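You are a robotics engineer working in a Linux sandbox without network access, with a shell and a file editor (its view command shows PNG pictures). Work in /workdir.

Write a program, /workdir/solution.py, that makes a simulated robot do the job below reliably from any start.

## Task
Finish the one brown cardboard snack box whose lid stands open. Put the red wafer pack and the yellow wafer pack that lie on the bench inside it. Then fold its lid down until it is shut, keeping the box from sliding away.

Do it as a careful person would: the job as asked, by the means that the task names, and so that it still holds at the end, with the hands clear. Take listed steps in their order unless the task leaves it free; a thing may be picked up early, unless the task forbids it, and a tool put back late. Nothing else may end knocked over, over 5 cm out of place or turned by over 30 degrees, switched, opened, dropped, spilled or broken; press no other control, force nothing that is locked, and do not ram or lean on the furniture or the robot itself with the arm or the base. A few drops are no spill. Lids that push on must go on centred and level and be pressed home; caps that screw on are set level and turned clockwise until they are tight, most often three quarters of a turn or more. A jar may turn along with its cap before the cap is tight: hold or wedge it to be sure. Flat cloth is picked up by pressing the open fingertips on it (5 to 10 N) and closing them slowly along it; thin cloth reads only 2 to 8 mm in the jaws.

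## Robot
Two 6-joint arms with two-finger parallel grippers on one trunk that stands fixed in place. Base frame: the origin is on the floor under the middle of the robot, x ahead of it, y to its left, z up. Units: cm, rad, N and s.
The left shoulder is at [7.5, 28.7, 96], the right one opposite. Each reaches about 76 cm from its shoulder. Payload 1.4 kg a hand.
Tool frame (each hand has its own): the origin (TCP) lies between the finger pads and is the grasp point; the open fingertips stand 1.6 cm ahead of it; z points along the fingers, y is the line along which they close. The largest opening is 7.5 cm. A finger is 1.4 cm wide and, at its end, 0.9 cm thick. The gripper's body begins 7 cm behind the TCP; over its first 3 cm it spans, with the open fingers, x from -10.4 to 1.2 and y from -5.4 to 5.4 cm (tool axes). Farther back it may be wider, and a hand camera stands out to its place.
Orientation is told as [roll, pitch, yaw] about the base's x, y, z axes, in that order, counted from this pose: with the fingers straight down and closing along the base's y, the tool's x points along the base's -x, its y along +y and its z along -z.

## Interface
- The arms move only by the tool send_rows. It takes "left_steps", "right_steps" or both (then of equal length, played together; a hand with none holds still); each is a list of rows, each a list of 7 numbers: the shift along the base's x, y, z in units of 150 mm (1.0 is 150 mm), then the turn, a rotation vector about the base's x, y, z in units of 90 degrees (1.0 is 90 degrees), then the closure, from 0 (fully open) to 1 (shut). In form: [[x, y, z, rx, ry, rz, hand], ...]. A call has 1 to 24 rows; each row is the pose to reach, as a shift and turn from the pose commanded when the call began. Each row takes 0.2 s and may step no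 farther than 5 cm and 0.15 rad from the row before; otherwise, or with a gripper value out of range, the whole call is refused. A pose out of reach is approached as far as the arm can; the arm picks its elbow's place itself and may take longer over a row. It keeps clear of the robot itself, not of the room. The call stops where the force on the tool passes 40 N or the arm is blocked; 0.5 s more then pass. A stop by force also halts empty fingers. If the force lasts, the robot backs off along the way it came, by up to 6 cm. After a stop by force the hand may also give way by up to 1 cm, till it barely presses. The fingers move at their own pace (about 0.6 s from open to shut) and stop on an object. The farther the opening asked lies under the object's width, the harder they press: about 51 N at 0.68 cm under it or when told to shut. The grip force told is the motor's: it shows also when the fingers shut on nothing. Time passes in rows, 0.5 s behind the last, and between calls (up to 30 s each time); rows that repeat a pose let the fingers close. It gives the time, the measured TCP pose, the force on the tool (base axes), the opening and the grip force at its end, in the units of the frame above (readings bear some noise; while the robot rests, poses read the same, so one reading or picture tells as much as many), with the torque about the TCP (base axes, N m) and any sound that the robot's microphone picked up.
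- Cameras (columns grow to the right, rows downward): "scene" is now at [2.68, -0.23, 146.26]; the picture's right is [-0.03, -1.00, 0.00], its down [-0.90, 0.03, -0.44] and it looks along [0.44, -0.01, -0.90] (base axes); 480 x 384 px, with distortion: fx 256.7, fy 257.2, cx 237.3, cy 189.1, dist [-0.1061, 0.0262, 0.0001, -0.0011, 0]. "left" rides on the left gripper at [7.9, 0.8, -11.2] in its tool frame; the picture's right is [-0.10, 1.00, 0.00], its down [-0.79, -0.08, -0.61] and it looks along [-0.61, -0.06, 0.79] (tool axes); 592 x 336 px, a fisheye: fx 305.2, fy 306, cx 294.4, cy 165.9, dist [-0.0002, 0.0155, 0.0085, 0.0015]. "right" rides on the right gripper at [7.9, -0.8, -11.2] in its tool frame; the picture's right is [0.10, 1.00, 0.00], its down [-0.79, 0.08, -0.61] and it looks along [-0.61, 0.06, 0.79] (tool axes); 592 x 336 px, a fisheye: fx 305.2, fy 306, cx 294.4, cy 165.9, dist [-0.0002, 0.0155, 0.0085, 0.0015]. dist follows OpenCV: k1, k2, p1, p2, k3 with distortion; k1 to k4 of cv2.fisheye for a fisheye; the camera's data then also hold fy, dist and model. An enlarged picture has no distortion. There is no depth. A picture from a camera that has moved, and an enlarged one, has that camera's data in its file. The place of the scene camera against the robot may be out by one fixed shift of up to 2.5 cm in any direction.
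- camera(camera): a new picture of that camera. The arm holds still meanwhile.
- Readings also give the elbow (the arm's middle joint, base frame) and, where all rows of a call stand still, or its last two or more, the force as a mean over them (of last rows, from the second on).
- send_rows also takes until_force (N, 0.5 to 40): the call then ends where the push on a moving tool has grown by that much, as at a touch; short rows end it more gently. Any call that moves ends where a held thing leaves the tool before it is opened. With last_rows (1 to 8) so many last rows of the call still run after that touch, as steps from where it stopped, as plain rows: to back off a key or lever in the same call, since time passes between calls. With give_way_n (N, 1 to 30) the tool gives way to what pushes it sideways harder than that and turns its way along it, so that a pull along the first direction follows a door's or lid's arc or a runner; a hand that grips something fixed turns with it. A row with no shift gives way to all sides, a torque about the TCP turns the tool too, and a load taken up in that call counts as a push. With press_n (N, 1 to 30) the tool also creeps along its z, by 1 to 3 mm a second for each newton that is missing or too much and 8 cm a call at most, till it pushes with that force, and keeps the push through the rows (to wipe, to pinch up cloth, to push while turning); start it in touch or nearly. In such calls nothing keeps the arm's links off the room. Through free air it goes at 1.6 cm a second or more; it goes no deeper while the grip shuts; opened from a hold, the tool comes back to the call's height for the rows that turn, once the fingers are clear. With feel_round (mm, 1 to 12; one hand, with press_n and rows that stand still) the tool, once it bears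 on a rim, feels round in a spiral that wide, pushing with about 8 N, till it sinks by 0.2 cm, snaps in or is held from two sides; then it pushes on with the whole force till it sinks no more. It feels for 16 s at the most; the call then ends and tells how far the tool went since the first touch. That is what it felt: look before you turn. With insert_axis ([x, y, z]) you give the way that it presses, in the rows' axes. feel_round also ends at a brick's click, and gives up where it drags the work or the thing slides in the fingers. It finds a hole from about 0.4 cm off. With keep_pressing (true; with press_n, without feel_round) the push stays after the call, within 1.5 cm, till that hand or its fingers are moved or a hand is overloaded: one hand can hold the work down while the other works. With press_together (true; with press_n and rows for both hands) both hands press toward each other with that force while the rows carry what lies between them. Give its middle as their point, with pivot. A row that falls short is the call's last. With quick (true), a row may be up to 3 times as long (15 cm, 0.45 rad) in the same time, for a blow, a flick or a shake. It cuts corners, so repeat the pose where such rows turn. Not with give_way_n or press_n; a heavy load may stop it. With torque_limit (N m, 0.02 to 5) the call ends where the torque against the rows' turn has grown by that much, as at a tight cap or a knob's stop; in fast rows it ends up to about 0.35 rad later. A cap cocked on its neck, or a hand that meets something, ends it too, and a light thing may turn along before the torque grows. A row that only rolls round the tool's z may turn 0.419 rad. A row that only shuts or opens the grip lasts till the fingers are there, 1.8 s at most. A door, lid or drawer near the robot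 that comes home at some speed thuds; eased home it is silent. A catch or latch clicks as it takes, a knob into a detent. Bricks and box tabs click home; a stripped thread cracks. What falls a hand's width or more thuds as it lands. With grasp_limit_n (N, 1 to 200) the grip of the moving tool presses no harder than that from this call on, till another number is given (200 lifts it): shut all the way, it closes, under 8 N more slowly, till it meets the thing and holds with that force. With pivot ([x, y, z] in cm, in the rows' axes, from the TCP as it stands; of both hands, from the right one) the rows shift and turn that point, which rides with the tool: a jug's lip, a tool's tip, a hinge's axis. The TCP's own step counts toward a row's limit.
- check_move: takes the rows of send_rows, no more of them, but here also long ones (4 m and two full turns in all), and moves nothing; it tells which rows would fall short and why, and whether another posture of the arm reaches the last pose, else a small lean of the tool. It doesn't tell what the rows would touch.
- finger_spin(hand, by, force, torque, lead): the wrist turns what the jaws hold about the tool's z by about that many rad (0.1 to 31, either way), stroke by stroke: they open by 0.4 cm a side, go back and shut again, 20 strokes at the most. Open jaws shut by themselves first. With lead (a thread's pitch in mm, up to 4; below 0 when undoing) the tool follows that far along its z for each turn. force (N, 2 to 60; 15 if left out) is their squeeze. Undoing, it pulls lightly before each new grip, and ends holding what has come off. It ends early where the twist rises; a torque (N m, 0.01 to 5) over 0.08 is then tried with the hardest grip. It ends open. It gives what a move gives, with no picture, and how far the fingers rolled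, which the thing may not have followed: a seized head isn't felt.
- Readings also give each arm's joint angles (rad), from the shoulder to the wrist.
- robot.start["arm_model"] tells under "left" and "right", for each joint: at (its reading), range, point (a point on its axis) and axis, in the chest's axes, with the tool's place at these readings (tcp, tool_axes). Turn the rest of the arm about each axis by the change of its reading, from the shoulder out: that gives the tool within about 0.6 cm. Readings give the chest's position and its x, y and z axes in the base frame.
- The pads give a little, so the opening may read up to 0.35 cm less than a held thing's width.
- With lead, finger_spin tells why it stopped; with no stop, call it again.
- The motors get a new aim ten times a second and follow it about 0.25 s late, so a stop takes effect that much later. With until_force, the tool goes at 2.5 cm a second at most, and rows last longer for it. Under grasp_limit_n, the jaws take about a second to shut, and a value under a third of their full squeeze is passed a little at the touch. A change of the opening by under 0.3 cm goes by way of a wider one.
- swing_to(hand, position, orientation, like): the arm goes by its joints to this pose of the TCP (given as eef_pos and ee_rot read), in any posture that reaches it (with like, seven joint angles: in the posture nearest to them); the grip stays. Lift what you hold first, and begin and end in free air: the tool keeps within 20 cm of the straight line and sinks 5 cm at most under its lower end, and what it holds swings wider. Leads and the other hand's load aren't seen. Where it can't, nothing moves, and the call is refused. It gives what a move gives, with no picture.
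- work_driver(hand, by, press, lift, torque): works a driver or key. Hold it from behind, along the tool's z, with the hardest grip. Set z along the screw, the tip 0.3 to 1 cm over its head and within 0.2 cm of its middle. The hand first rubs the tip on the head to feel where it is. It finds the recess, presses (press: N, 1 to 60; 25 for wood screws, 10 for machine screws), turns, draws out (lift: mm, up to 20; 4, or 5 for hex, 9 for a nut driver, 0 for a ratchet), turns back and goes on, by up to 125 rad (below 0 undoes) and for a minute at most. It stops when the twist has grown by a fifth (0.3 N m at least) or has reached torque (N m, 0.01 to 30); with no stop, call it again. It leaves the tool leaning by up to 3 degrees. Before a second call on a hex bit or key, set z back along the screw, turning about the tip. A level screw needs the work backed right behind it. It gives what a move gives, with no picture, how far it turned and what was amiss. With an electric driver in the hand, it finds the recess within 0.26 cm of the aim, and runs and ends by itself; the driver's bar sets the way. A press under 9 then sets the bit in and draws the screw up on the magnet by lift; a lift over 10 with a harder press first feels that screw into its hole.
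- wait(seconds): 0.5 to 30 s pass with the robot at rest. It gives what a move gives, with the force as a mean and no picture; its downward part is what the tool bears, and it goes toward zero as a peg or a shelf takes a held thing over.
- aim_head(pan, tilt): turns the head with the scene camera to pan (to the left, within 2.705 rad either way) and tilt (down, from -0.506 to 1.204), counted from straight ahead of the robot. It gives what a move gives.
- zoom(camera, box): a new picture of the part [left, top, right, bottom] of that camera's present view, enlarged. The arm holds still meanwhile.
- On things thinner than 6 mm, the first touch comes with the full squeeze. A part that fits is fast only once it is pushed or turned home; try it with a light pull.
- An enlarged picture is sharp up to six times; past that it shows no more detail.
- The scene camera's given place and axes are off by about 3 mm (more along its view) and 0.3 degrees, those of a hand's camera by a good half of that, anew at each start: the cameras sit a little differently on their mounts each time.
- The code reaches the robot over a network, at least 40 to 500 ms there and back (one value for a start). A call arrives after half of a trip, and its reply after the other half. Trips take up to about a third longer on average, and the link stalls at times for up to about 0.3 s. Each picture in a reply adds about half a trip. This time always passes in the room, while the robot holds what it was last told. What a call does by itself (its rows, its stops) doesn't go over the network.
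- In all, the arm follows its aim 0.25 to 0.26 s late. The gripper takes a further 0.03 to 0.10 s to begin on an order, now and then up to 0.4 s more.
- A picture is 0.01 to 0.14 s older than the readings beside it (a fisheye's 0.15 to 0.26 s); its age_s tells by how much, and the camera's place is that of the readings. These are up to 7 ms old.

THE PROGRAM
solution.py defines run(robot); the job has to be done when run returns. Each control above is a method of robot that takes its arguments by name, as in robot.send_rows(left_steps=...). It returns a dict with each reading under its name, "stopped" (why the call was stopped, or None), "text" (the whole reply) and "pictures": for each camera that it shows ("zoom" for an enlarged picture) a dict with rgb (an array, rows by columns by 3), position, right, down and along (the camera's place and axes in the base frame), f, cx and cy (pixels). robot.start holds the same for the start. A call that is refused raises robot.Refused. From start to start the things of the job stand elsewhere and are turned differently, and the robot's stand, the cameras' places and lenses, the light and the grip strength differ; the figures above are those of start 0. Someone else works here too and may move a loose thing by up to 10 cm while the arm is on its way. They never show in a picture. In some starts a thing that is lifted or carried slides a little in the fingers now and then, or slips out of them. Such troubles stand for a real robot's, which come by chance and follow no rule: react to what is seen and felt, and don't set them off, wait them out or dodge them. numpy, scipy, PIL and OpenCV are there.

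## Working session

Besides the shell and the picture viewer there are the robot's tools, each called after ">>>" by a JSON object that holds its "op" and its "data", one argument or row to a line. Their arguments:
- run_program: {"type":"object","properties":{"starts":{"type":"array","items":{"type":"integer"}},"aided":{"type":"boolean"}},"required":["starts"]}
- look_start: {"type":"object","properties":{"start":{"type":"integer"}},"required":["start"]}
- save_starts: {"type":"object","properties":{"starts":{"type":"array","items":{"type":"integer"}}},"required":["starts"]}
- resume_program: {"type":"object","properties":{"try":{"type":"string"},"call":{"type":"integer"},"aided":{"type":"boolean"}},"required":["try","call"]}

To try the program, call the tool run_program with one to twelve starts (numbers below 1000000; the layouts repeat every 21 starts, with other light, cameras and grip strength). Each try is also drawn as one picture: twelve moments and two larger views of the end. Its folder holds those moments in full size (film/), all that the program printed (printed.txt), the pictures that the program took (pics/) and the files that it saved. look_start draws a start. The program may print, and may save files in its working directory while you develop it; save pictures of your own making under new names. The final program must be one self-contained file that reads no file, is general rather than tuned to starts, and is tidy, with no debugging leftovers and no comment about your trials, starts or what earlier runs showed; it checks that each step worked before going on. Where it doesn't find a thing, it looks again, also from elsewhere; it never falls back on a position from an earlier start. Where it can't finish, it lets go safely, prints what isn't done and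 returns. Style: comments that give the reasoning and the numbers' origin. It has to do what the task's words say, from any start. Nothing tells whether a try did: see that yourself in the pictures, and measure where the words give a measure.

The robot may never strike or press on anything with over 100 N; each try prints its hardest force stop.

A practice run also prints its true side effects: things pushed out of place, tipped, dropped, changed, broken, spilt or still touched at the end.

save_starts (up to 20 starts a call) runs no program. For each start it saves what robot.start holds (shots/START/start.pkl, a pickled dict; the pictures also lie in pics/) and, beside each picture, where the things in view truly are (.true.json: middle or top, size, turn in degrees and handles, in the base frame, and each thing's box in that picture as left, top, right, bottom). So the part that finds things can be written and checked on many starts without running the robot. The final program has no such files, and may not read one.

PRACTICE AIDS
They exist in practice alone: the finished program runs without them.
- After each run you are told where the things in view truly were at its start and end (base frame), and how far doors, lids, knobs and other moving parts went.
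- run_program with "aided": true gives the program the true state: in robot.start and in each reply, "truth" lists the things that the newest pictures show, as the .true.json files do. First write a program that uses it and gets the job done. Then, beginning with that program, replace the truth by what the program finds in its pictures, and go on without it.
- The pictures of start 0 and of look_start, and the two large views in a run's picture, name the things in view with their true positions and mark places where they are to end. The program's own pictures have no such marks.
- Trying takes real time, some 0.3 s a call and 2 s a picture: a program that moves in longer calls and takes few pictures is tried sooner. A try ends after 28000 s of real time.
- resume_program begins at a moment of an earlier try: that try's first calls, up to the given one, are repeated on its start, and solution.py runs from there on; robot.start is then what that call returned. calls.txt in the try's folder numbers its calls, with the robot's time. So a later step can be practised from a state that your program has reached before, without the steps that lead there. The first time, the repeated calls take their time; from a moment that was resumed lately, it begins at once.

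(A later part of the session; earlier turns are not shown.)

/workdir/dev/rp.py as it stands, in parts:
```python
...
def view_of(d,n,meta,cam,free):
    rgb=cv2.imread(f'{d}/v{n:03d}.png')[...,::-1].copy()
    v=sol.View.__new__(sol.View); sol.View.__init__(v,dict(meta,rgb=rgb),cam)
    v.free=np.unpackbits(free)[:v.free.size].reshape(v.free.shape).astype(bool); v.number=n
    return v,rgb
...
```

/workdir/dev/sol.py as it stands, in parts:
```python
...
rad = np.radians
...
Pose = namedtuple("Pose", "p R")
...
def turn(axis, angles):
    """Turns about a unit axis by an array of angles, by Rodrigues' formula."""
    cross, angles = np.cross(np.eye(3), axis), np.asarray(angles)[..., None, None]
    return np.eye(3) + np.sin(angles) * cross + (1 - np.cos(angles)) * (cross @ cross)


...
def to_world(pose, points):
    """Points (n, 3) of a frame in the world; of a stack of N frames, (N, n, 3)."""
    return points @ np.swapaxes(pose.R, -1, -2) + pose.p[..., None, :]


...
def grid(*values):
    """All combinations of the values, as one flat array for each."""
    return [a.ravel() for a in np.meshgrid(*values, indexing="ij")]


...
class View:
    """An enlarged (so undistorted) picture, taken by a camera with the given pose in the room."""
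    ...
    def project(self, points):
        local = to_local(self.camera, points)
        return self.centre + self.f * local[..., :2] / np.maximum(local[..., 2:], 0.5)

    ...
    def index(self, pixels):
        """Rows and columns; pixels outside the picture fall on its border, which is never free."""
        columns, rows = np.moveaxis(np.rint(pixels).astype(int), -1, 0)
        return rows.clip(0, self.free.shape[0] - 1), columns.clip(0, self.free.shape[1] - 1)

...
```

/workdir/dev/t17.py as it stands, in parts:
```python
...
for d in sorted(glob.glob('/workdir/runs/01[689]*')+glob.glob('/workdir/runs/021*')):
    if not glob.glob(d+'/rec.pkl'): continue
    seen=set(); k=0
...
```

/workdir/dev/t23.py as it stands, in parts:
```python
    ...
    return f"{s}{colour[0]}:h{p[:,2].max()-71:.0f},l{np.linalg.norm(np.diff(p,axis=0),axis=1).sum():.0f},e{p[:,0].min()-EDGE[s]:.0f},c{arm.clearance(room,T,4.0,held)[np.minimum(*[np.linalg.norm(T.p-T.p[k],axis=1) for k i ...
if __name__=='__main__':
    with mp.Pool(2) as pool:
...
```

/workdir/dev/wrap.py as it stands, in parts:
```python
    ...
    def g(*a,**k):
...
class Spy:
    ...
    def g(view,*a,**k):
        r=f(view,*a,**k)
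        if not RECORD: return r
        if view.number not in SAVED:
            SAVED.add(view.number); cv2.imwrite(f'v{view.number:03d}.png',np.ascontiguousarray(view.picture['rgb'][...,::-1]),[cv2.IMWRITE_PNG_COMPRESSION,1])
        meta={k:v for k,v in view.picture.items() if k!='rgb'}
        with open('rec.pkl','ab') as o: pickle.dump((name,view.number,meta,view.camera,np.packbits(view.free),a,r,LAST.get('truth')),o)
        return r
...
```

>>> {"op": "run_program", "data": {
  "starts": [161,151,152,153]
}}

```text
start 161: the program ran to its end; ended at 375 s after 162 calls; force stops 0; side effects: none; picture: runs/029_start161/film.png
truly, at the start (base frame, cm): wafer pack middle [45.8, -20.4, 72.0], turned 129.0 degrees; snack box top [52.6, -0.6, 71.1], turned -64.0 degrees; wafer pack middle [62.4, 16.0, 72.0], turned 84.0 degrees; lid middle [60.1, 3.1, 83.8], turned to 117.4 degrees (shut 0.0, open 115.0); snack box middle [52.6, -0.6, 74.2], turned -64.0 degrees
truly, at the end (base frame, cm): wafer pack middle [51.3, 0.7, 72.1], turned -153.0 degrees; wafer pack middle [54.3, -3.7, 72.1], turned -153.0 degrees; lid middle [51.8, -1.4, 77.0], turned to 0.8 degrees (shut 0.0, open 115.0)
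truly, parts that move: lid turns from 0 (shut) to 115 (open) degrees: 117.4 at the start, -0 to 117.6 on the way, 0.8 at the end; left front corner flap turns from 0 (shut) to 90 (open) degrees: 3.6 at the start, 3.6 to 178.2 on the way, 178.2 at the end; left side wall turns from 0 (shut) to 90 (open) degrees: 2.2 at the start, 2.2 to 2.5 on the way, 2.2 at the end; left front corner flap turns from 0 (shut) to 90 (open) degrees: 3.6 at the start, 3.6 to 3.6 on the way, 3.6 at the end; left front corner flap turns from 0 (shut) to 90 (open) degrees: 1.1 at the start, 1.1 to 1.1 on the way, 1.1 at the end; left side wall front tab turns from 0 (shut) to 60 (open) degrees: -0 at the start, -0 to -0 on the way, -0 at the end; left side wall rear tab turns from 0 (shut) to 60 (open) degrees: -0 at the start, -0 to -0 on the way, -0 at the end; front wall turns from 0 (shut) to 90 (open) degrees: 0 at the start, 0 to 0 on the way, 0 at the end
Both packs are in the box and its lid is shut.

start 151: the program ran to its end; ended at 361 s after 141 calls; force stops 0; side effects: none; picture: runs/029_start151/film.png
truly, at the start (base frame, cm): wafer pack middle [50.0, -22.2, 72.0], turned -156.0 degrees; snack box top [50.9, -7.0, 71.1], turned -111.0 degrees; wafer pack middle [61.0, 8.4, 72.0], turned 50.0 degrees; lid middle [58.8, -10.0, 83.8], turned to 117.4 degrees (shut 0.0, open 115.0); snack box middle [50.9, -7.0, 74.2], turned -111.0 degrees
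truly, at the end (base frame, cm): wafer pack middle [51.8, -4.9, 72.1], turned 157.0 degrees; snack box top [51.0, -7.1, 71.1], turned -110.0 degrees; wafer pack middle [49.8, -10.1, 72.1], turned -20.0 degrees; lid middle [50.0, -6.7, 77.0], turned to 0.8 degrees (shut 0.0, open 115.0)
truly, parts that move: lid turns from 0 (shut) to 115 (open) degrees: 117.4 at the start, -0 to 119 on the way, 0.8 at the end; left front corner flap turns from 0 (shut) to 90 (open) degrees: 3.6 at the start, 3.6 to 3.6 on the way, 3.6 at the end; left front corner flap tab turns from 0 (shut) to 60 (open) degrees: -0 at the start, -0 to -0 on the way, -0 at the end; left front corner flap turns from 0 (shut) to 90 (open) degrees: 3.6 at the start, 3.6 to 3.6 on the way, 3.6 at the end; left front corner flap turns from 0 (shut) to 90 (open) degrees: 1.1 at the start, 1.1 to 1.1 on the way, 1.1 at the end; front wall turns from 0 (shut) to 90 (open) degrees: 0 at the start, 0 to 0 on the way, 0 at the end; front wall turns from 0 (shut) to 90 (open) degrees: 0 at the start, 0 to 0 on the way, 0 at the end; right front corner flap tab turns from 0 (shut) to 60 (open) degrees: 0.1 at the start, 0.1 to 0.1 on the way, 0.1 at the end
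Both packs are in the box and its lid is shut.

start 152: the program ran to its end; ended at 358 s after 134 calls; force stops 0; side effects: none; picture: runs/029_start152/film.png
truly, at the start (base frame, cm): wafer pack middle [64.3, -27.4, 72.0], turned 76.0 degrees; snack box top [50.0, 3.8, 71.1], turned -156.0 degrees; wafer pack middle [65.4, 20.1, 72.0], turned 165.0 degrees; lid middle [53.4, -3.9, 83.8], turned to 117.3 degrees (shut 0.0, open 115.0); snack box middle [50.0, 3.8, 74.2], turned -156.0 degrees
truly, at the end (base frame, cm): wafer pack middle [53.8, 4.7, 72.1], turned -68.0 degrees; snack box top [50.0, 3.9, 71.1], turned -156.0 degrees; wafer pack middle [48.1, 3.2, 72.1], turned 114.0 degrees; lid middle [49.6, 4.9, 77.0], turned to 0.8 degrees (shut 0.0, open 115.0)
truly, parts that move: lid turns from 0 (shut) to 115 (open) degrees: 117.3 at the start, -0 to 119.9 on the way, 0.8 at the end; left front corner flap turns from 0 (shut) to 90 (open) degrees: 3.6 at the start, 1.1 to 178.2 on the way, 3.6 at the end; front wall turns from 0 (shut) to 90 (open) degrees: 0 at the start, 0 to 0 on the way, 0 at the end; right front corner flap turns from 0 (shut) to 90 (open) degrees: 0 at the start, 0 to 0 on the way, 0 at the end; left side wall turns from 0 (shut) to 90 (open) degrees: 2.5 at the start, 2.2 to 2.5 on the way, 2.2 at the end; right side wall turns from 0 (shut) to 90 (open) degrees: 0 at the start, 0 to 0 on the way, 0 at the end; front wall turns from 0 (shut) to 90 (open) degrees: 0 at the start, 0 to 0 on the way, 0 at the end; front wall turns from 0 (shut) to 90 (open) degrees: 0 at the start, 0 to 0 on the way, 0 at the end
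Looking again: the right arm was stopped (stopped in row 7 (right hand): the held thing left the tool; the commanded pose is now the measured one).
Looking again: test drop.
Both packs are in the box and its lid is shut.

start 153: the program ran to its end; ended at 392 s after 135 calls; force stops 0; side effects: none; picture: runs/029_start153/film.png
truly, at the start (base frame, cm): wafer pack middle [57.5, -30.7, 72.0], turned -26.0 degrees; snack box top [53.1, -7.1, 71.1], turned 27.0 degrees; wafer pack middle [59.5, 21.7, 72.0], turned -66.0 degrees; lid middle [49.3, 0.4, 83.8], turned to 117.4 degrees (shut 0.0, open 115.0); snack box middle [53.1, -7.1, 74.2], turned 27.0 degrees
truly, at the end (base frame, cm): wafer pack middle [54.7, -6.2, 72.1], turned 117.0 degrees; wafer pack middle [54.2, -8.1, 74.1], turned 25.0 degrees; lid middle [53.5, -8.1, 77.0], turned to 0.8 degrees (shut 0.0, open 115.0)
truly, parts that move: lid turns from 0 (shut) to 115 (open) degrees: 117.4 at the start, -0 to 118.3 on the way, 0.8 at the end; left front corner flap turns from 0 (shut) to 90 (open) degrees: 3.6 at the start, 3.6 to 3.6 on the way, 3.6 at the end; left front corner flap turns from 0 (shut) to 90 (open) degrees: 1.1 at the start, 1.1 to 1.1 on the way, 1.1 at the end; front wall turns from 0 (shut) to 90 (open) degrees: 0 at the start, 0 to 0 on the way, 0 at the end; right front corner flap turns from 0 (shut) to 90 (open) degrees: 0 at the start, 0 to 0 on the way, 0 at the end; left side wall turns from 0 (shut) to 90 (open) degrees: 2.5 at the start, 2.2 to 2.5 on the way, 2.5 at the end; front wall turns from 0 (shut) to 90 (open) degrees: 0 at the start, 0 to 0 on the way, 0 at the end; front wall turns from 0 (shut) to 90 (open) degrees: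 0 at the start, 0 to 0 on the way, 0 at the end
Looking again: test held up.
Both packs are in the box and its lid is shut.
```

```bash
cd /workdir; python3 dev/sm.py 029; grep SCENARIO runs/029_*/log.txt; cut -c1-200 runs/029_start152/log.txt | sed -n 18,120p
```

```text
029_start151 Frr RELAY R0.3 Frr Frr R1.9 Fly R2.0 C2.6r8 thud t358.6
029_start152 Frr Frr STOP !the right arm was stopped (stopped in row 7 (right hand): the held thing left the tool; the commanded pose is now the measured one) Frr !test drop Fly R1.8 C1.0r9 thud t354.8
029_start153 Frr R2.0 !test held up R1.9 Fly R7.3 C1.3l8 t388.1
029_start161 Frr RELAY R0.3 Frr Frr R2.5 Fly R3.8 C2.5l8 t372.8
runs/029_start152/log.txt:     SCENARIO {'drop': [-9.5, 1]}
runs/029_start153/log.txt:       SCENARIO {'heldup': 2}
runs/029_start161/log.txt:     SCENARIO {'unsight': 1}
   - relay_plan red [2.31 2.37 0.   0.  ] 6.82 -> None  [0.3s]
   > fetch red right G(5.3 P([ 65.5 -25.   75.2] z[ 0.21 -0.23 -0.95] y74) roll 15 [-1.03  1.14  4.76])
     - travel right P([ 64.  -23.4  81.8] z[ 0.21 -0.23 -0.95] y74) -> None err [0.02 0.2  1.  ] 0.8 lead [0.  0.  0.4] w6.19 [0.4s]
     - find_pack v018 red -> Fit(0.95 n177 P([ 65.  -28.3  72.9] z[-0. -0.  1.] y76))  [0.2s]
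     - settle right P([ 65.  -24.5  77.7] z[ 0.21 -0.23 -0.95] y74) -> None err [ 0.07  0.04 -0.29] 0.2 lead [-0.07 -0.13 -0.54] w6.19 [0.1s]
     - find_pack v023 red -> Fit(0.99 n145 P([ 60.8 -21.3  73. ] z[-0.01  0.    1.  ] y79))  [0.3s]
   < fetch  -> False  [1.8s]
   - direct_plan red [2.31 2.37 0.   0.  ] -> Plan(3.9 right G(0.4 P([ 60.6 -21.6  74.3] z[ 0.15  0.32 -0.94] y-100) roll -5 [0. 0. 5.]) None)  [4.7s]
   - relay_plan red [2.31 2.37 0.   0.  ] 3.91 -> None  [0.6s]
   > fetch red right G(0.4 P([ 60.6 -21.6  74.3] z[ 0.15  0.32 -0.94] y-100) roll -5 [0. 0. 5.])
     - travel right P([ 59.6 -23.8  80.9] z[ 0.15  0.32 -0.94] y-100) -> None err [-0.35 -0.04 -0.34] 1.2 lead [0.  0.  0.4] w6.19 [0.3s]
     - find_pack v028 red -> Fit(1.06 n141 P([ 60.5 -21.6  73.1] z[-0.01  0.03  1.  ] y79))  [0.1s]
     - settle right P([ 59.9 -22.8  77.3] z[ 0.15  0.32 -0.94] y-99) -> None err [-0.05 -0.    0.17] 0.4 lead [-0.21  0.22 -0.58] w6.19 [0.0s]
     - find_pack v031 red -> Fit(1.08 n141 P([ 60.4 -21.2  73. ] z[-0.01  0.02  1.  ] y79))  [0.1s]
     - settle right P([ 60.3 -21.5  74.4] z[ 0.14  0.32 -0.94] y-99) -> None err [ 0.12  0.07 -0.08] 0.2 lead [-0.11  0.1  -0.52] w6.19 [0.1s]
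     - find_pack v035 red -> Fit(1.06 n141 P([ 60.5 -21.2  73. ] z[-0.    0.01  1.  ] y79))  [0.1s]
     - settle right P([ 60.3 -21.5  74.4] z[ 0.15  0.32 -0.94] y-99) -> None err [ 0.07  0.07 -0.11] 0.2 lead [-0.11  0.1  -0.52] w6.19 [0.0s]
     - work_jaws right -> None 3.98 [0.0s]
        !! stopped in row 7 (right hand): the held thing left the tool; the commanded pose is now the measured one ["right joints allow a turn about the tool's z of: [0.698, -0.873]", 'stopped in row 
   ! fetch the right arm was stopped (stopped in row 7 (right hand): the held thing left the tool; the commanded pose is now the measured one)
 ! stow the right arm was stopped (stopped in row 7 (right hand): the held thing left the tool; the commanded pose is now the measured one)
 > survey 
   - fit_nearby v039 -> Fit(0.72 n420 P([50.5  3.2 72.3] z[-0.  0.  1.] y-156))  [0.6s]
   - measure_box Box(P([50.5  3.2 72.3] z[0. 0. 1.] y-156) lid 117.4) -> Box(P([50.5  3.2 72.3] z[0. 0. 1.] y-156) lid 117.4)  [1.8s]
   - travel right P([ 23.1 -46.6 101. ] z[-0.04 -0.01 -1.  ] y-177) 4.00 -> None err [ 0.41 -0.07  0.36] 0.7 lead [0.  0.  0.4] w0.01 [0.1s]
   - fit_nearby v041 -> Fit(0.72 n420 P([50.5  3.2 72.3] z[-0.  0.  1.] y-156))  [0.4s]
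   - measure_box Box(P([50.5  3.2 72.3] z[0. 0. 1.] y-156) lid 117.4) -> Box(P([50.5  3.2 72.3] z[0. 0. 1.] y-156) lid 117.4)  [2.0s]
   > find_packs 
     - find_pack v043 red -> Fit(1.00 n177 P([ 60.3 -21.5  73.2] z[-0.01  0.01  1.  ] y78))  [0.6s]
     - find_pack v044 yellow -> Fit(0.97 n177 P([65.9 19.6 73.3] z[ 0.   -0.01  1.  ] y165))  [0.8s]
     surface 93 [ 52.   -54.    72.26] [77.   33.5  72.26]
 > stow red
   - costs_of_sides red -> [2.31 2.37 0.   0.  ]  [1.7s]
   - direct_plan red [2.31 2.37 0.   0.  ] -> Plan(3.9 right G(0.4 P([ 60.2 -21.8  74.6] z[ 0.15  0.32 -0.94] y-100) roll -5 [0. 0. 5.]) None)  [5.2s]
   - relay_plan red [2.31 2.37 0.   0.  ] 3.91 -> None  [0.5s]
   > fetch red right G(0.4 P([ 60.2 -21.8  74.6] z[ 0.15  0.32 -0.94] y-100) roll -5 [0. 0. 5.])
     - travel right P([ 59.2 -24.   81.1] z[ 0.15  0.32 -0.94] y-100) -> None err [-0.16 -0.05  0.81] 0.6 lead [0.  0.  0.4] w6.25 [0.1s]
     - find_pack v047 red -> Fit(1.03 n141 P([ 60.1 -21.5  72.9] z[-0.01  0.    1.  ] y78))  [0.1s]
     - settle right P([ 59.5 -22.7  77. ] z[ 0.15  0.32 -0.94] y-100) -> None err [-0.06 -0.06 -0.07] 0.2 lead [-0.21  0.   -0.61] w6.25 [0.0s]
     - find_pack v050 red -> Fit(1.07 n141 P([ 60.  -21.4  73. ] z[-0.01  0.02  1.  ] y78))  [0.1s]
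     - settle right P([ 59.9 -21.6  74.3] z[ 0.15  0.32 -0.94] y-100) -> None err [0.07 0.   0.01] 0.3 lead [-0.02  0.12 -0.53] w6.25 [0.0s]
     - find_pack v053 red -> Fit(1.06 n141 P([ 60.  -21.3  73. ] z[-0.    0.01  1.  ] y78))  [0.1s]
     - settle right P([ 59.9 -21.6  74.3] z[ 0.15  0.32 -0.94] y-100) -> None err [0.11 0.08 0.04] 0.3 lead [-0.02  0.12 -0.53] w6.25 [0.0s]
     - work_jaws right -> None 3.98 [0.0s]
     - find_held v057 red P([0.3 0.  1.4] z[-0.35 -0.08 -0.93] y180) -> Fit(1.03 n111 P([0.4 0.2 1.3] z[-0.35 -0.08 -0.93] y-180))  [0.1s]
     - sight_load right v057 -> None P([0.4 0.2 1.3] z[-0.35 -0.08 -0.93] y-180) w3.98 [0.1s]
   < fetch  -> True  [2.1s]
   > put_in_box right [2.31 2.37 0.   0.  ]
     carry: highest 33.3 length 62 least x 51
     - travel right P([51.5  4.4 85. ] z[ 0.48 -0.33 -0.81] y106) -> None err [0.01 0.1  0.84] 0.5 lead [0.  0.  0.4] w3.97 [2.0s]
     - find_held v061 red P([0.4 0.2 1.3] z[-0.35 -0.08 -0.93] y-180) -> Fit(1.04 n110 P([0.4 0.2 1.3] z[-0.35 -0.09 -0.93] y180))  [0.1s]
     - sight_load right v061 -> None P([0.4 0.2 1.3] z[-0.35 -0.09 -0.93] y180) w3.97 [0.1s]
     - fit_nearby v061 -> Fit(0.57 n189 P([50.7  3.4 72.4] z[-0.01 -0.01  1.  ] y-156))  [0.7s]
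     - align right P([50.7  3.4 72.4] z[-0.01 -0.01  1.  ] y-156) P([50.5  3.2 72.3] z[0. 0. 1.] y-156) -> None shift [ 1.05 -0.14  0.66] slack [ 2.44  1.64 -2.61] [0.0s]
     SCENARIO {'drop': [-9.5, 1]}
     carry: highest 12.4 length 4 least x 52
     - travel right P([58.9  6.1 85. ] z[ 0.48 -0.33 -0.81] y106) -> None err [-3.96 -3.11 -0.32] 0.5 lead [0.  0.  0.4] w3.97 [0.1s]
     drop at [-4.63  2.26 11.26] length along [-0.    0.98  0.18]
     - work_jaws right 7.50 -> None 7.46 [0.0s]
   ! put_in_box test drop
 ! stow test drop
 > survey 
   - fit_nearby v065 -> Fit(0.73 n154 P([50.6  3.1 72.2] z[-0. -0.  1.] y-156))  [0.5s]
   - measure_box Box(P([50.5  3.2 72.3] z[0. 0. 1.] y-156) lid 117.4) -> Box(P([50.6  3.1 72.3] z[0. 0. 1.] y-157) lid 117.4)  [1.4s]
   - travel right P([ 23.  -46.1 100.9] z[-0.05  0.   -1.  ] y-177) 4.00 -> None err [ 0.26 -0.04  0.39] 0.3 lead [0.  0.  0.4] w7.46 [1.5s]
   - fit_nearby v068 -> Fit(0.56 n421 P([50.6  3.1 72.2] z[-0.   -0.01  1.  ] y-157))  [0.8s]
   - measure_box Box(P([50.6  3.1 72.3] z[0. 0. 1.] y-157) lid 117.4) -> Box(P([50.6  3.1 72.3] z[0. 0. 1.] y-157) lid 119.5)  [2.5s]
   > find_packs 
     - find_pack v070 red -> Fit(1.02 n177 P([54.5  3.9 73.2] z[0. 0. 1.] y-68))  [0.2s]
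     - find_pack v071 yellow -> Fit(0.97 n177 P([65.9 19.6 73.3] z[ 0.   -0.01  1.  ] y165))  [0.8s]
     surface 147 [ 52.   -54.    72.26] [77.   33.5  72.26]
 > stow red
   > look_for left red
     > visit_box left red
       - travel left P([46.4  6.2 90.1] z[ 0.35 -0.21 -0.91] y-169) -> None err [-0.39  0.21  0.65] 0.5 lead [0.  0.  0.4] w7.51 [0.2s]
       - fit_nearby v073 -> Fit(0.60 n396 P([49.4  3.9 70.5] z[ 0.04 -0.01  1.  ] y-158))  [6.8s]
       - align left P([49.4  3.9 70.5] z[ 0.04 -0.01  1.  ] y-158) P([50.6  3.1 72.3] z[0. 0. 1.] y-157) -> None shift [-0.6  -0.58  1.36] slack [-2.06  1.24  1.26] [0.0s]
       - find_pack v073 red -> Fit(1.01 n177 P([54.6  4.  73.2] z[-0.02 -0.    1.  ] y-68))  [0.3s]
     < visit_box  -> Fit(1.01 n177 P([54.6  4.  73.2] z[-0.02 -0.    1.  ] y-68))  [8.2s]
   < look_for  -> True  [8.2s]
 > survey 
   - fit_nearby v075 -> Fit(0.71 n260 P([50.6  3.1 72.3] z[ 0. -0.  1.] y-157))  [0.4s]
   - measure_box Box(P([50.6  3.1 72.3] z[0. 0. 1.] y-157) lid 119.5) -> Box(P([50.6  3.1 72.3] z[0. 0. 1.] y-157) lid 119.5)  [1.3s]
   - travel left P([ 22.9  46.1 101.3] z[ 0.02  0.04 -1.  ] y-179) 4.00 -> None err [0.07 0.07 0.39] 0.4 lead [0.  0.  0.4] w7.51 [0.2s]
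   - fit_nearby v077 -> Fit(0.69 n422 P([50.6  3.1 72.3] z[ 0. -0.  1.] y-157))  [0.7s]
   - measure_box Box(P([50.6  3.1 72.3] z[0. 0. 1.] y-157) lid 119.5) -> Box(P([50.6  3.1 72.3] z[0. 0. 1.] y-157) lid 119.5)  [2.2s]
   > find_packs 
     - find_pack v079 yellow -> Fit(0.98 n177 P([65.9 19.6 73.2] z[ 0.   -0.01  1.  ] y165))  [0.6s]
     surface 147 [ 52.   -54.    72.26] [77.   33.5  72.26]
 > stow yellow
   - costs_of_sides yellow -> [0. 0. 0. 0.]  [0.0s]
   - direct_plan yellow [0. 0. 0. 0.] -> Plan(1.8 left G(0.0 P([65.4 19.7 74.2] z[ 0.57 -0.15 -0.81] y165) roll 0 [0. 0. 5.]) None)  [0.7s]
   - relay_plan yellow [0. 0. 0. 0.] 1.76 -> None  [0.3s]
   > fetch yellow left G(0.0 P([65.4 19.7 74.2] z[ 0.57 -0.15 -0.81] y165) roll 0 [0. 0. 5.])
     - travel left P([61.4 20.7 79.9] z[ 0.57 -0.15 -0.81] y165) -> None err [-0.36  0.31  0.7 ] 0.7 lead [0.  0.  0.4] w6.19 [0.2s]
     - find_pack v082 yellow -> Fit(1.06 n141 P([66.2 19.6 73. ] z[-0.01 -0.01  1.  ] y165))  [0.1s]
     - settle left P([64.  20.2 76.4] z[ 0.57 -0.15 -0.81] y165) -> None err [ 0.25 -0.12  0.24] 0.6 lead [ 0.11 -0.27 -0.57] w6.19 [0.1s]
     - find_pack v087 yellow -> Fit(1.06 n141 P([66.  19.6 73.1] z[-0.01 -0.01  1.  ] y165))  [0.1s]
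     - settle left P([65.6 19.8 74.1] z[ 0.57 -0.15 -0.81] y165) -> None err [ 0.05 -0.06 -0.01] 0.3 lead [-0.04 -0.28 -0.67] w6.19 [0.0s]
     - find_pack v090 yellow -> Fit(1.00 n137 P([66.  19.6 73.2] z[-0.01 -0.    1.  ] y165))  [0.1s]
     - settle left P([65.6 19.7 74.2] z[ 0.57 -0.15 -0.81] y165) -> None err [ 0.07  0.   -0.09] 0.3 lead [-0.04 -0.28 -0.67] w6.19 [0.0s]
     - work_jaws left -> None 3.95 [0.0s]
     - find_held v094 yellow P([0.1 0.  1. ] z[-0.59 -0.01 -0.81] y-0) -> Fit(1.05 n97 P([0.2 0.  0.9] z[-0.58 -0.   -0.81] y0))  [0.1s]
```

```bash
cd /workdir/dev; echo '[{"drop":[-9.5,1]}]' > scenarios.json
```

```text
(no output)
```

>>> {"op": "run_program", "data": {
  "starts": [182]
}}

```text
start 182: the program ran to its end; ended at 821 s after 239 calls; force stops 0; side effects: none; picture: runs/030_start182/film.png
truly, at the start (base frame, cm): wafer pack middle [45.8, -20.4, 72.0], turned 129.0 degrees; snack box top [52.6, -0.6, 71.1], turned -64.0 degrees; wafer pack middle [62.4, 16.0, 72.0], turned 84.0 degrees; lid middle [60.1, 3.1, 83.8], turned to 117.4 degrees (shut 0.0, open 115.0); snack box middle [52.6, -0.6, 74.2], turned -64.0 degrees
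truly, at the end (base frame, cm): wafer pack middle [48.7, 10.1, 72.0], turned -153.0 degrees; snack box top [52.6, -0.6, 71.1], turned -63.0 degrees; wafer pack middle [53.7, -2.6, 72.1], turned -153.0 degrees; lid middle [60.3, 3.3, 83.7], turned to 119.5 degrees (shut 0.0, open 115.0)
truly, parts that move: lid turns from 0 (shut) to 115 (open) degrees: 117.4 at the start, 117.4 to 123 on the way, 119.5 at the end; left front corner flap turns from 0 (shut) to 90 (open) degrees: 3.6 at the start, 3.6 to 178.2 on the way, 3.6 at the end; left front corner flap tab turns from 0 (shut) to 60 (open) degrees: -0 at the start, -0 to -0 on the way, -0 at the end; left front corner flap turns from 0 (shut) to 90 (open) degrees: 3.6 at the start, 3.6 to 3.6 on the way, 3.6 at the end; left front corner flap turns from 0 (shut) to 90 (open) degrees: 1.1 at the start, 1.1 to 1.1 on the way, 1.1 at the end; left side wall front tab turns from 0 (shut) to 60 (open) degrees: -0 at the start, -0 to -0 on the way, -0 at the end; front wall turns from 0 (shut) to 90 (open) degrees: 0 at the start, 0 to 0 on the way, 0 at the end; right front corner flap turns from 0 (shut) to 90 (open) degrees: 0 at the start, 0 to 0 on the way, 0 at the end
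Looking again: test drop.
Looking again: the red pack is not where it was.
Looking again: the red pack is not where it was.
Looking again: the red pack is not where it was.
Looking again: the red pack is not where it was.
Looking again: the red pack is not where it was.
Looking again: the red pack is not where it was.
Looking again: the red pack is not where it was.
Looking again: the red pack is not where it was.
Not done: the red pack is not in the box; the lid is not shut.
```

```bash
cd /workdir; grep -n SCENARIO runs/030_start182/log.txt; awk '/SCENARIO/{f=1} f' runs/030_start182/log.txt | grep -v "fit_nearby\|measure_box\|costs_of" | cut -c1-200 | head -64; ls runs/030_start182/*.png | tr '\n' ' ' | sed 's/runs.030_start182.//g'
```

```text
38:     SCENARIO {'drop': [-9.5, 1]}
     SCENARIO {'drop': [-9.5, 1]}
     carry: highest 15.5 length 13 least x 48
     - travel right P([48.5  7.4 83.6] z[ 0.25  0.28 -0.92] y-157) -> None err [ 0.16 -0.11  0.72] 0.8 lead [0.  0.  0.4] w3.91 [0.6s]
     drop at [-9.34  1.1  11.02] length along [ 0.   -1.   -0.01]
     - work_jaws right 7.50 -> None 7.49 [0.0s]
   ! put_in_box test drop
 ! stow test drop
 > survey 
   - search_box v033 2.05 72.19 -> None  [0.0s]
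   - search_box v033 1.57 72.19 -> None  [0.0s]
   - travel right P([ 21.7 -46.3 101. ] z[-0.04  0.01 -1.  ] y-179) 4.00 -> None err [ 0.28 -0.07  0.28] 0.2 lead [0.  0.  0.4] w7.49 [0.2s]
   > find_packs 
     - find_pack v038 yellow -> Fit(1.00 n177 P([61.8 15.3 73.1] z[-0. -0.  1.] y84))  [0.3s]
     - find_pack v039 red -> None  [2.3s]
     surface 145 [ 50.75 -54.    72.19] [77.   28.5  72.19]
 > stow red
   > look_for left red
     > visit_box left red
       - travel left P([48.   1.3 96.5] z[ 0.34 -0.23 -0.91] y146) -> None err [-0.31 -0.04  0.98] 0.5 lead [0.  0.  0.4] w7.51 [0.2s]
       - align left P([53.2 -1.7 71.4] z[-0.    0.02  1.  ] y-64) P([51.9 -1.3 72.2] z[0. 0. 1.] y-63) -> None shift [-0.99 -0.63  1.01] slack [ 0.95  0.86 -0.31] [0.0s]
       - find_pack v041 red -> None  [0.1s]
       - travel left P([49.4  1.9 91.8] z[ 0.4  -0.07 -0.91] y-147) -> None err [-0.25 -0.17 -0.08] 1.1 lead [0.  0.  0.4] w7.51 [0.2s]
       - align left P([51.9 -1.  72.4] z[-0.  0.  1.] y-63) P([51.9 -1.3 72.2] z[0. 0. 1.] y-63) -> None shift [-0.85 -0.94  0.79] slack [ 1.12  0.78 -0.47] [0.0s]
       - find_pack v044 red -> None  [5.5s]
       - travel left P([45.2 -1.8 90.8] z[ 0.34 -0.23 -0.91] y65) -> None err [-0.02  0.18 -0.25] 0.9 lead [0.  0.  0.4] w7.51 [0.3s]
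       - align left P([51.7 -1.8 72.2] z[-0.  0.  1.] y-64) P([51.9 -1.3 72.2] z[0. 0. 1.] y-63) -> None shift [-0.59 -0.66  0.81] slack [ 1.32  1.09 -0.09] [0.0s]
       - find_pack v048 red -> None  [0.1s]
   < look_for  -> False  [17.2s]
   - travel left P([ 21.8  45.3 101. ] z[-0.03  0.   -1.  ] y180) 4.00 -> None err [0.18 0.24 0.25] 0.6 lead [0.  0.  0.4] w7.51 [0.2s]
   > look_for right red
     > visit_box right red
       - travel right P([47.7 -3.9 90.1] z[ 0.34  0.22 -0.91] y-148) -> None err [-0.1  -0.25  0.62] 0.2 lead [0.  0.  0.4] w7.49 [0.2s]
       - align right P([51.9 -1.4 72.2] z[-0.01  0.01  1.  ] y-64) P([51.9 -1.3 72.2] z[0. 0. 1.] y-63) -> None shift [-0.01 -1.09  0.77] slack [ 2.51 -0.05 -0.47] [0.0s]
       - find_pack v053 red -> None  [4.7s]
       - travel right P([48.7 -5.3 90. ] z[ 0.22  0.34 -0.91] y-80) -> None err [ 0.05 -0.1  -0.08] 0.8 lead [0.  0.  0.4] w7.49 [0.2s]
       - align right P([51.9 -1.3 72.3] z[0. 0. 1.] y-63) P([51.9 -1.3 72.2] z[0. 0. 1.] y-63) -> None shift [-0.13 -1.15  0.65] slack [ 2.34 -0.12 -0.39] [0.0s]
       - find_pack v056 red -> None  [0.1s]
       - travel right P([47.6 -4.8 89.8] z[ 0.34  0.22 -0.91] y131) -> None err [-0.2   0.3  -0.13] 1.1 lead [0.  0.  0.4] w7.49 [0.3s]
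       - align right P([52.1 -1.4 72.1] z[ 0.   -0.01  1.  ] y-64) P([51.9 -1.3 72.2] z[0. 0. 1.] y-63) -> None shift [-0.4  -0.74  0.79] slack [ 2.42  0.38 -0.65] [0.0s]
       - find_pack v060 red -> Fit(0.67 n26 P([41.3  9.3 77.1] z[-0.46  0.18  0.87] y-90))  [4.6s]
     < visit_box  -> Fit(0.67 n26 P([41.3  9.3 77.1] z[-0.46  0.18  0.87] y-90))  [14.9s]
   < look_for  -> True  [14.9s]
   - direct_plan red [1.36 1.94 0.   0.  ] -> Plan(2.1 left G(0.0 P([41.2  9.7 78.1] z[ 0.06 -0.58 -0.81] y96) roll 0 [0. 0. 5.]) None)  [7.1s]
   - relay_plan red [1.36 1.94 0.   0.  ] 2.14 -> None  [1.6s]
   > fetch red left G(0.0 P([41.2  9.7 78.1] z[ 0.06 -0.58 -0.81] y96) roll 0 [0. 0. 5.])
     - travel right P([ 21.7 -46.3 101. ] z[-0.04  0.02 -1.  ] y-179) 4.00 -> None err [0.34 0.09 0.33] 0.3 lead [0.  0.  0.4] w7.49 [0.2s]
     - travel left P([40.8 13.8 83.7] z[ 0.06 -0.58 -0.81] y96) -> None err [0.16 0.06 0.78] 0.9 lead [0.  0.  0.4] w6.18 [0.2s]
     - find_pack v066 red -> None  [8.9s]
   ! fetch the red pack is not where it was
 ! stow the red pack is not where it was
 > survey 
   - travel left P([ 21.8  45.3 101. ] z[-0.03  0.   -1.  ] y180) 4.00 -> None err [ 0.09 -0.12  0.02] 1.1 lead [0.  0.  0.4] w6.18 [0.2s]
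   > find_packs 
     - find_pack v073 yellow -> Fit(0.99 n177 P([61.8 15.3 73.1] z[-0. -0.  1.] y84))  [0.3s]
     - find_pack v074 red -> None  [2.7s]
     surface 145 [ 50.75 -54.    72.19] [77.   28.5  72.19]
 > stow red
   > look_for left red
     > visit_box left red
       - travel left P([47.9  2.  90. ] z[ 0.34 -0.23 -0.91] y-172) -> None err [-0.24  0.26  0.75] 0.3 lead [0.  0.  0.4] w7.5 [0.2s]
       - align left P([51.9 -1.1 72.1] z[ 0.   -0.01  1.  ] y-63) P([51.9 -1.3 72.2] z[0. 0. 1.] y-64) -> None shift [-0.84 -0.47  0.81] slack [ 0.84  0.69 -0.24] [0.0s]
       - find_pack v076 red -> None  [5.6s]
       - travel left P([48.   1.3 96.5] z[ 0.34 -0.23 -0.91] y146) -> None err [0.02 0.06 0.75] 0.6 lead [0.  0.  0.4] w7.5 [0.2s]
       - align left P([52.  -1.4 72. ] z[0. 0. 1.] y-64) P([51.9 -1.3 72.2] z[0. 0. 1.] y-64) -> None shift [-1.03 -0.54  1.01] slack [ 0.87  0.99 -0.2 ] [0.0s]
film.png v006.png v008.png v009.png v011.png v012.png v015.png v016.png v019.png v021.png v025.png v028.png v029.png v032.png v036.png v038.png v039.png v041.png v042.png v044.png v045.png v048.png v049.png v053.png v054.png v056.png v057.png v060.png v061.png v065.png v066.png v068.png v071.png v073.png v074.png v076.png v077.png v079.png v080.png v082.png v083.png v085.png v086.png v088.png v090.png v092.png v093.png v095.png v096.png v101.png v105.png v112.png v116.png v117.png v126.png v127.png v128.png v130.png v132.png v134.png v135.png v137.png v138.png v140.png v141.png v143.png v144.png v146.png v148.png v150.png v152.png v153.png v155.png v156.png v158.png v159.png v161.png v162.png v164.png v166.png v168.png v170.png v171.png v173.png v174.png v176.png v177.png v179.png v180.png v182.png v184.png v186.png v188.png v189.png v191.png v192.png v194.png v195.png v197.png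 v198.png v200.png v202.png v204.png v206.png v207.png v209.png v210.png v212.png v213.png v215.png v216.png v218.png v220.png v222.png v224.png v225.png v227.png v228.png v230.png v231.png v233.png v234.png v236.png v238.png v240.png 
```

```bash
cd /workdir/runs/030_start182; python3 - <<'E'
import cv2,numpy as np
ims=[cv2.resize(cv2.imread(f'v{n:03d}.png'),(480,400)) for n in (38,39,41,44,48,53,60,66,76)]
ims[0]=cv2.resize(cv2.imread('v036.png'),(480,400))
cv2.imwrite('/tmp/m.png',np.vstack([np.hstack(ims[i:i+3]) for i in (0,3,6)]))
E
```

```text
(no output)
```

View /tmp/m.png

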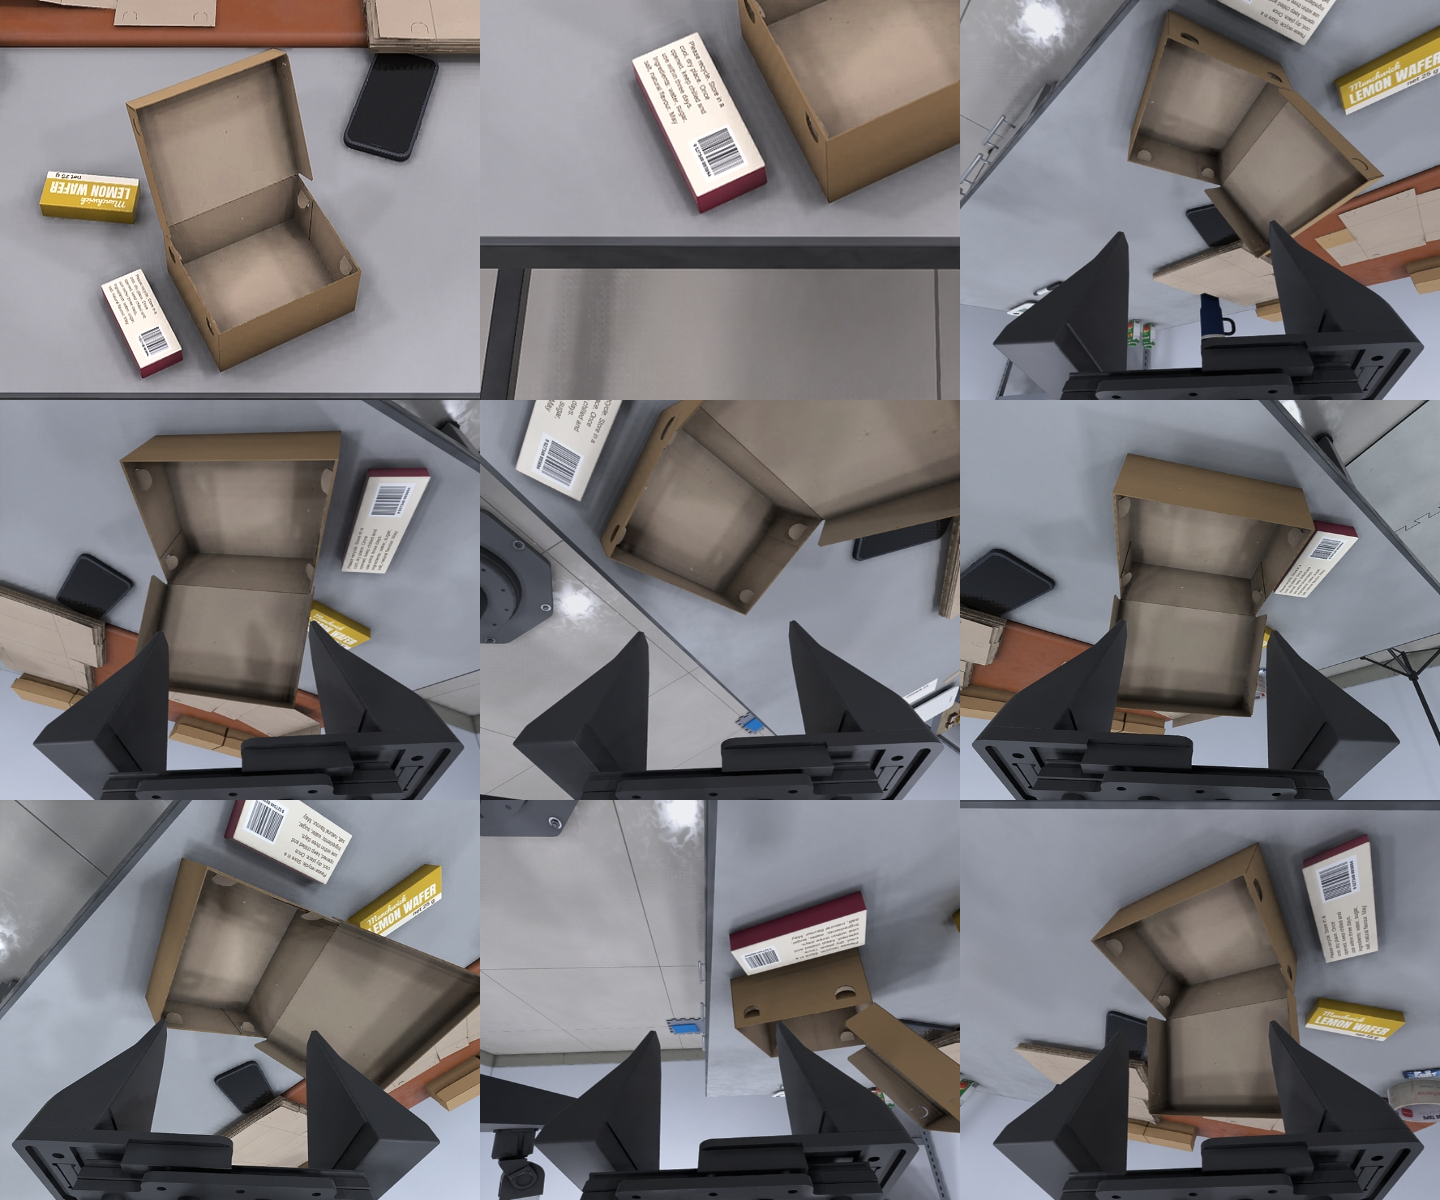

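```bash
cd /workdir/dev; export OMP_NUM_THREADS=1 OPENBLAS_NUM_THREADS=1; cat t15.py | head -40; cat > t30.py <<'E'
from sol import *
import sol,pickle,glob,sys
np.set_printoptions(precision=2,suppress=True,linewidth=200)
def recs(d):
    out=[]
    with open(d+'/rec.pkl','rb') as f:
        while True:
            try: out.append(pickle.load(f))
            except EOFError: return out
def view_of(d,r):
    name,n,meta,cam,free,a,res,truth=r
    pic=dict(meta,rgb=cv2.imread(f'{d}/v{n:03d}.png')[...,::-1]); v=View(pic,cam); v.rgb=pic['rgb']
    v.free=np.unpackbits(free)[:v.free.size].reshape(v.free.shape)>0; return v
if __name__=='__main__':
    d='/workdir/runs/030_start182'
    P=Pose(np.array([48.0,9.4,73.2]),turn(Z,rad(-152)))
    for r in recs(d):
        if r[0]=='find_pack' and r[5][0]=='red' and 38<r[1]<80:
            v=view_of(d,r); pts=to_world(P,np.column_stack(grid(np.linspace(-3.5,3.5,30),np.linspace(-1.3,1.3,12),[1.0]))); ix=v.index(v.project(pts)); ok=v.free[ix]
            T=v.tones[ix][ok]; 
            if len(T)<20: continue
            b=T[:,0]>np.percentile(T[:,0],60); grey=v.free&(np.hypot(v.redness,v.yellowness)<0.08)
            print(r[1],v.free.shape,'rgb',np.median(v.rgb[ix][ok][b],0),'tone',np.median(T[b],0)/[1,1.5,1.5],'bench pct',np.percentile(v.tones[grey][:,0],[10,50,75,90]),'all',np.percentile(T[:,0],[10,30,50]))
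E
python3 t30.py
```

```text
from rp import *
ims=[]
for arg in sys.argv[1:]:
    run,nums=arg.split(':'); nums=[int(x) for x in nums.split(',')]; seen=set()
    for d,name,n,meta,cam,free,a,r,T in records('/workdir/runs/'+run):
        if name=='fit_nearby' and n in nums and n not in seen:
            seen.add(n); v,rgb=view_of(d,n,meta,cam,free); new=sol.fit_nearby(v,*a)
            print(d[-12:],n,'span',a[2],fmt(r),'new',fmt(new),'expected',fmt(a[1]))
            img=(255*(rgb/255)**0.7).astype(np.uint8); img[~v.free]//=2
            draw(img,v,a[0],a[1],(255,0,255)); draw(img,v,a[0],new.pose,(0,255,0))
            cv2.putText(img,f'{d[-12:]} {n} {new.score:.2f}',(5,18),0,0.6,(255,255,255),1); ims.append(img)
sheet(ims[:12],3,size=500)
39 (384, 480) rgb [255. 247. 239.] tone [5.55 0.01 0.06] bench pct [4.39 5.01 5.19 5.24] all [5.16 5.33 5.49]
41 (592, 592) rgb [202.5 198.5 195. ] tone [5.31 0.04 0.09] bench pct [4.72 5.11 5.16 5.19] all [5.04 5.17 5.25]
44 (592, 592) rgb [200. 197. 195.] tone [5.34 0.04 0.08] bench pct [4.48 5.08 5.12 5.16] all [4.98 5.13 5.27]
48 (592, 592) rgb [219. 216. 214.] tone [5.43 0.02 0.07] bench pct [4.47 5.11 5.17 5.22] all [5.04 5.17 5.39]
53 (592, 592) rgb [207.5 207.  203. ] tone [5.35 0.04 0.08] bench pct [4.58 5.08 5.14 5.17] all [5.03 5.19 5.27]
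56 (592, 592) rgb [219. 219. 216.] tone [5.39 0.04 0.08] bench pct [4.68 5.11 5.15 5.19] all [4.49 4.58 5.08]
60 (592, 592) rgb [230.  230.  225.5] tone [5.48 0.03 0.08] bench pct [4.66 5.13 5.21 5.26] all [5.11 5.24 5.43]
66 (592, 592) rgb [217. 214. 211.] tone [5.4  0.04 0.09] bench pct [4.63 5.13 5.2  5.23] all [4.95 5.17 5.3 ]
74 (384, 480) rgb [255. 247. 238.] tone [5.55 0.01 0.07] bench pct [4.39 5.01 5.19 5.24] all [5.16 5.33 5.49]
76 (592, 592) rgb [187. 184. 181.] tone [5.27 0.04 0.09] bench pct [4.61 5.06 5.1  5.14] all [4.9  5.06 5.2 ]
79 (592, 592) rgb [197. 193. 190.] tone [5.29 0.04 0.09] bench pct [4.75 5.09 5.14 5.17] all [4.94 5.07 5.22]
```

```bash
cd /workdir/dev; export OMP_NUM_THREADS=1 OPENBLAS_NUM_THREADS=1; cat rp.py; cat > t31.py <<'E'
from t30 import *
d='/workdir/runs/030_start182'; rows=[]
for r in recs(d):
    if r[0]=='find_pack' and r[1] in (39,44,66,60):
        v=view_of(d,r); g=lambda a,lo,hi: cv2.applyColorMap(np.clip((a-lo)/(hi-lo)*255,0,255).astype(np.uint8),cv2.COLORMAP_TURBO)
        rows.append(np.hstack([cv2.resize(i,(400,380)) for i in (np.ascontiguousarray(v.rgb[...,::-1]),g(v.redness,-0.05,0.2),g(v.yellowness,-0.05,0.2),g(v.tones[...,0],4.6,5.6))]))
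cv2.imwrite('/tmp/m.png',np.vstack(rows))
E
python3 t31.py
```

```text
"""replay recorded vision calls: rp.py run [view numbers] -> /tmp/m.png"""
import sys,pickle,glob,time
import numpy as np, cv2, sol
from sol import *
import wrap; from wrap import fmt; wrap.log=lambda *a:None; wrap.RECORD=False
def records(run):
    d=glob.glob(f'/workdir/runs/{run}*')[0] if not run.startswith('/') else run
    with open(d+'/rec.pkl','rb') as f:
        while True:
            try: yield (d,)+pickle.load(f)
            except EOFError: return
def view_of(d,n,meta,cam,free):
    rgb=cv2.imread(f'{d}/v{n:03d}.png')[...,::-1].copy()
    v=sol.View.__new__(sol.View); sol.View.__init__(v,dict(meta,rgb=rgb),cam)
    v.free=np.unpackbits(free)[:v.free.size].reshape(v.free.shape).astype(bool); v.number=n
    return v,rgb
def draw(img,v,shape,pose,col):
    _,px,_=v.edges_in_sight(shape,pose)
    for p in px: cv2.circle(img,tuple(np.rint(p*8).astype(int)),8,col,-1,cv2.LINE_AA,3)
def sheet(ims,cols=3,path='/tmp/m.png',size=480):
    ims=[cv2.resize(i,None,fx=size/i.shape[1],fy=size/i.shape[1],interpolation=cv2.INTER_AREA) for i in ims]
    H=max(i.shape[0] for i in ims); cols=min(cols,len(ims)); o=np.zeros((H*((len(ims)+cols-1)//cols),size*cols,3),np.uint8)
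    for k,i in enumerate(ims): o[k//cols*H:k//cols*H+i.shape[0],k%cols*size:(k%cols+1)*size]=i
    cv2.imwrite(path,o[...,::-1])
def replay(run,nums,only=None):
    ims=[]
    for d,name,n,meta,cam,free,a,r,T in records(run):
        if n not in nums or name=='measure_lid' or (only and name!=only): continue
        v,rgb=view_of(d,n,meta,cam,free); t=time.time()
        new=getattr(sol,name)(v,*a); print(run,n,name,'old',fmt(r),'new',fmt(new),f'{time.time()-t:.1f}s')
        img=(255*(rgb/255)**0.7).astype(np.uint8); img[~v.free]//=2
        shape=a[0] if name=='fit_nearby' else PACK_SHAPE
        if r: draw(img,v,shape,r.pose,(255,0,255))
        if new: draw(img,v,shape,new.pose,(0,255,0))
        cv2.putText(img,f'{run} {n} {name}',(5,18),0,0.6,(255,255,255),1); ims.append(img)
    return ims
if __name__=='__main__':
    ims=[]
    for arg in sys.argv[1:]:
        run,nums,*only=arg.split(':'); ims+=replay(run,[int(x) for x in nums.split(',')],*only)
    sheet(ims)
```

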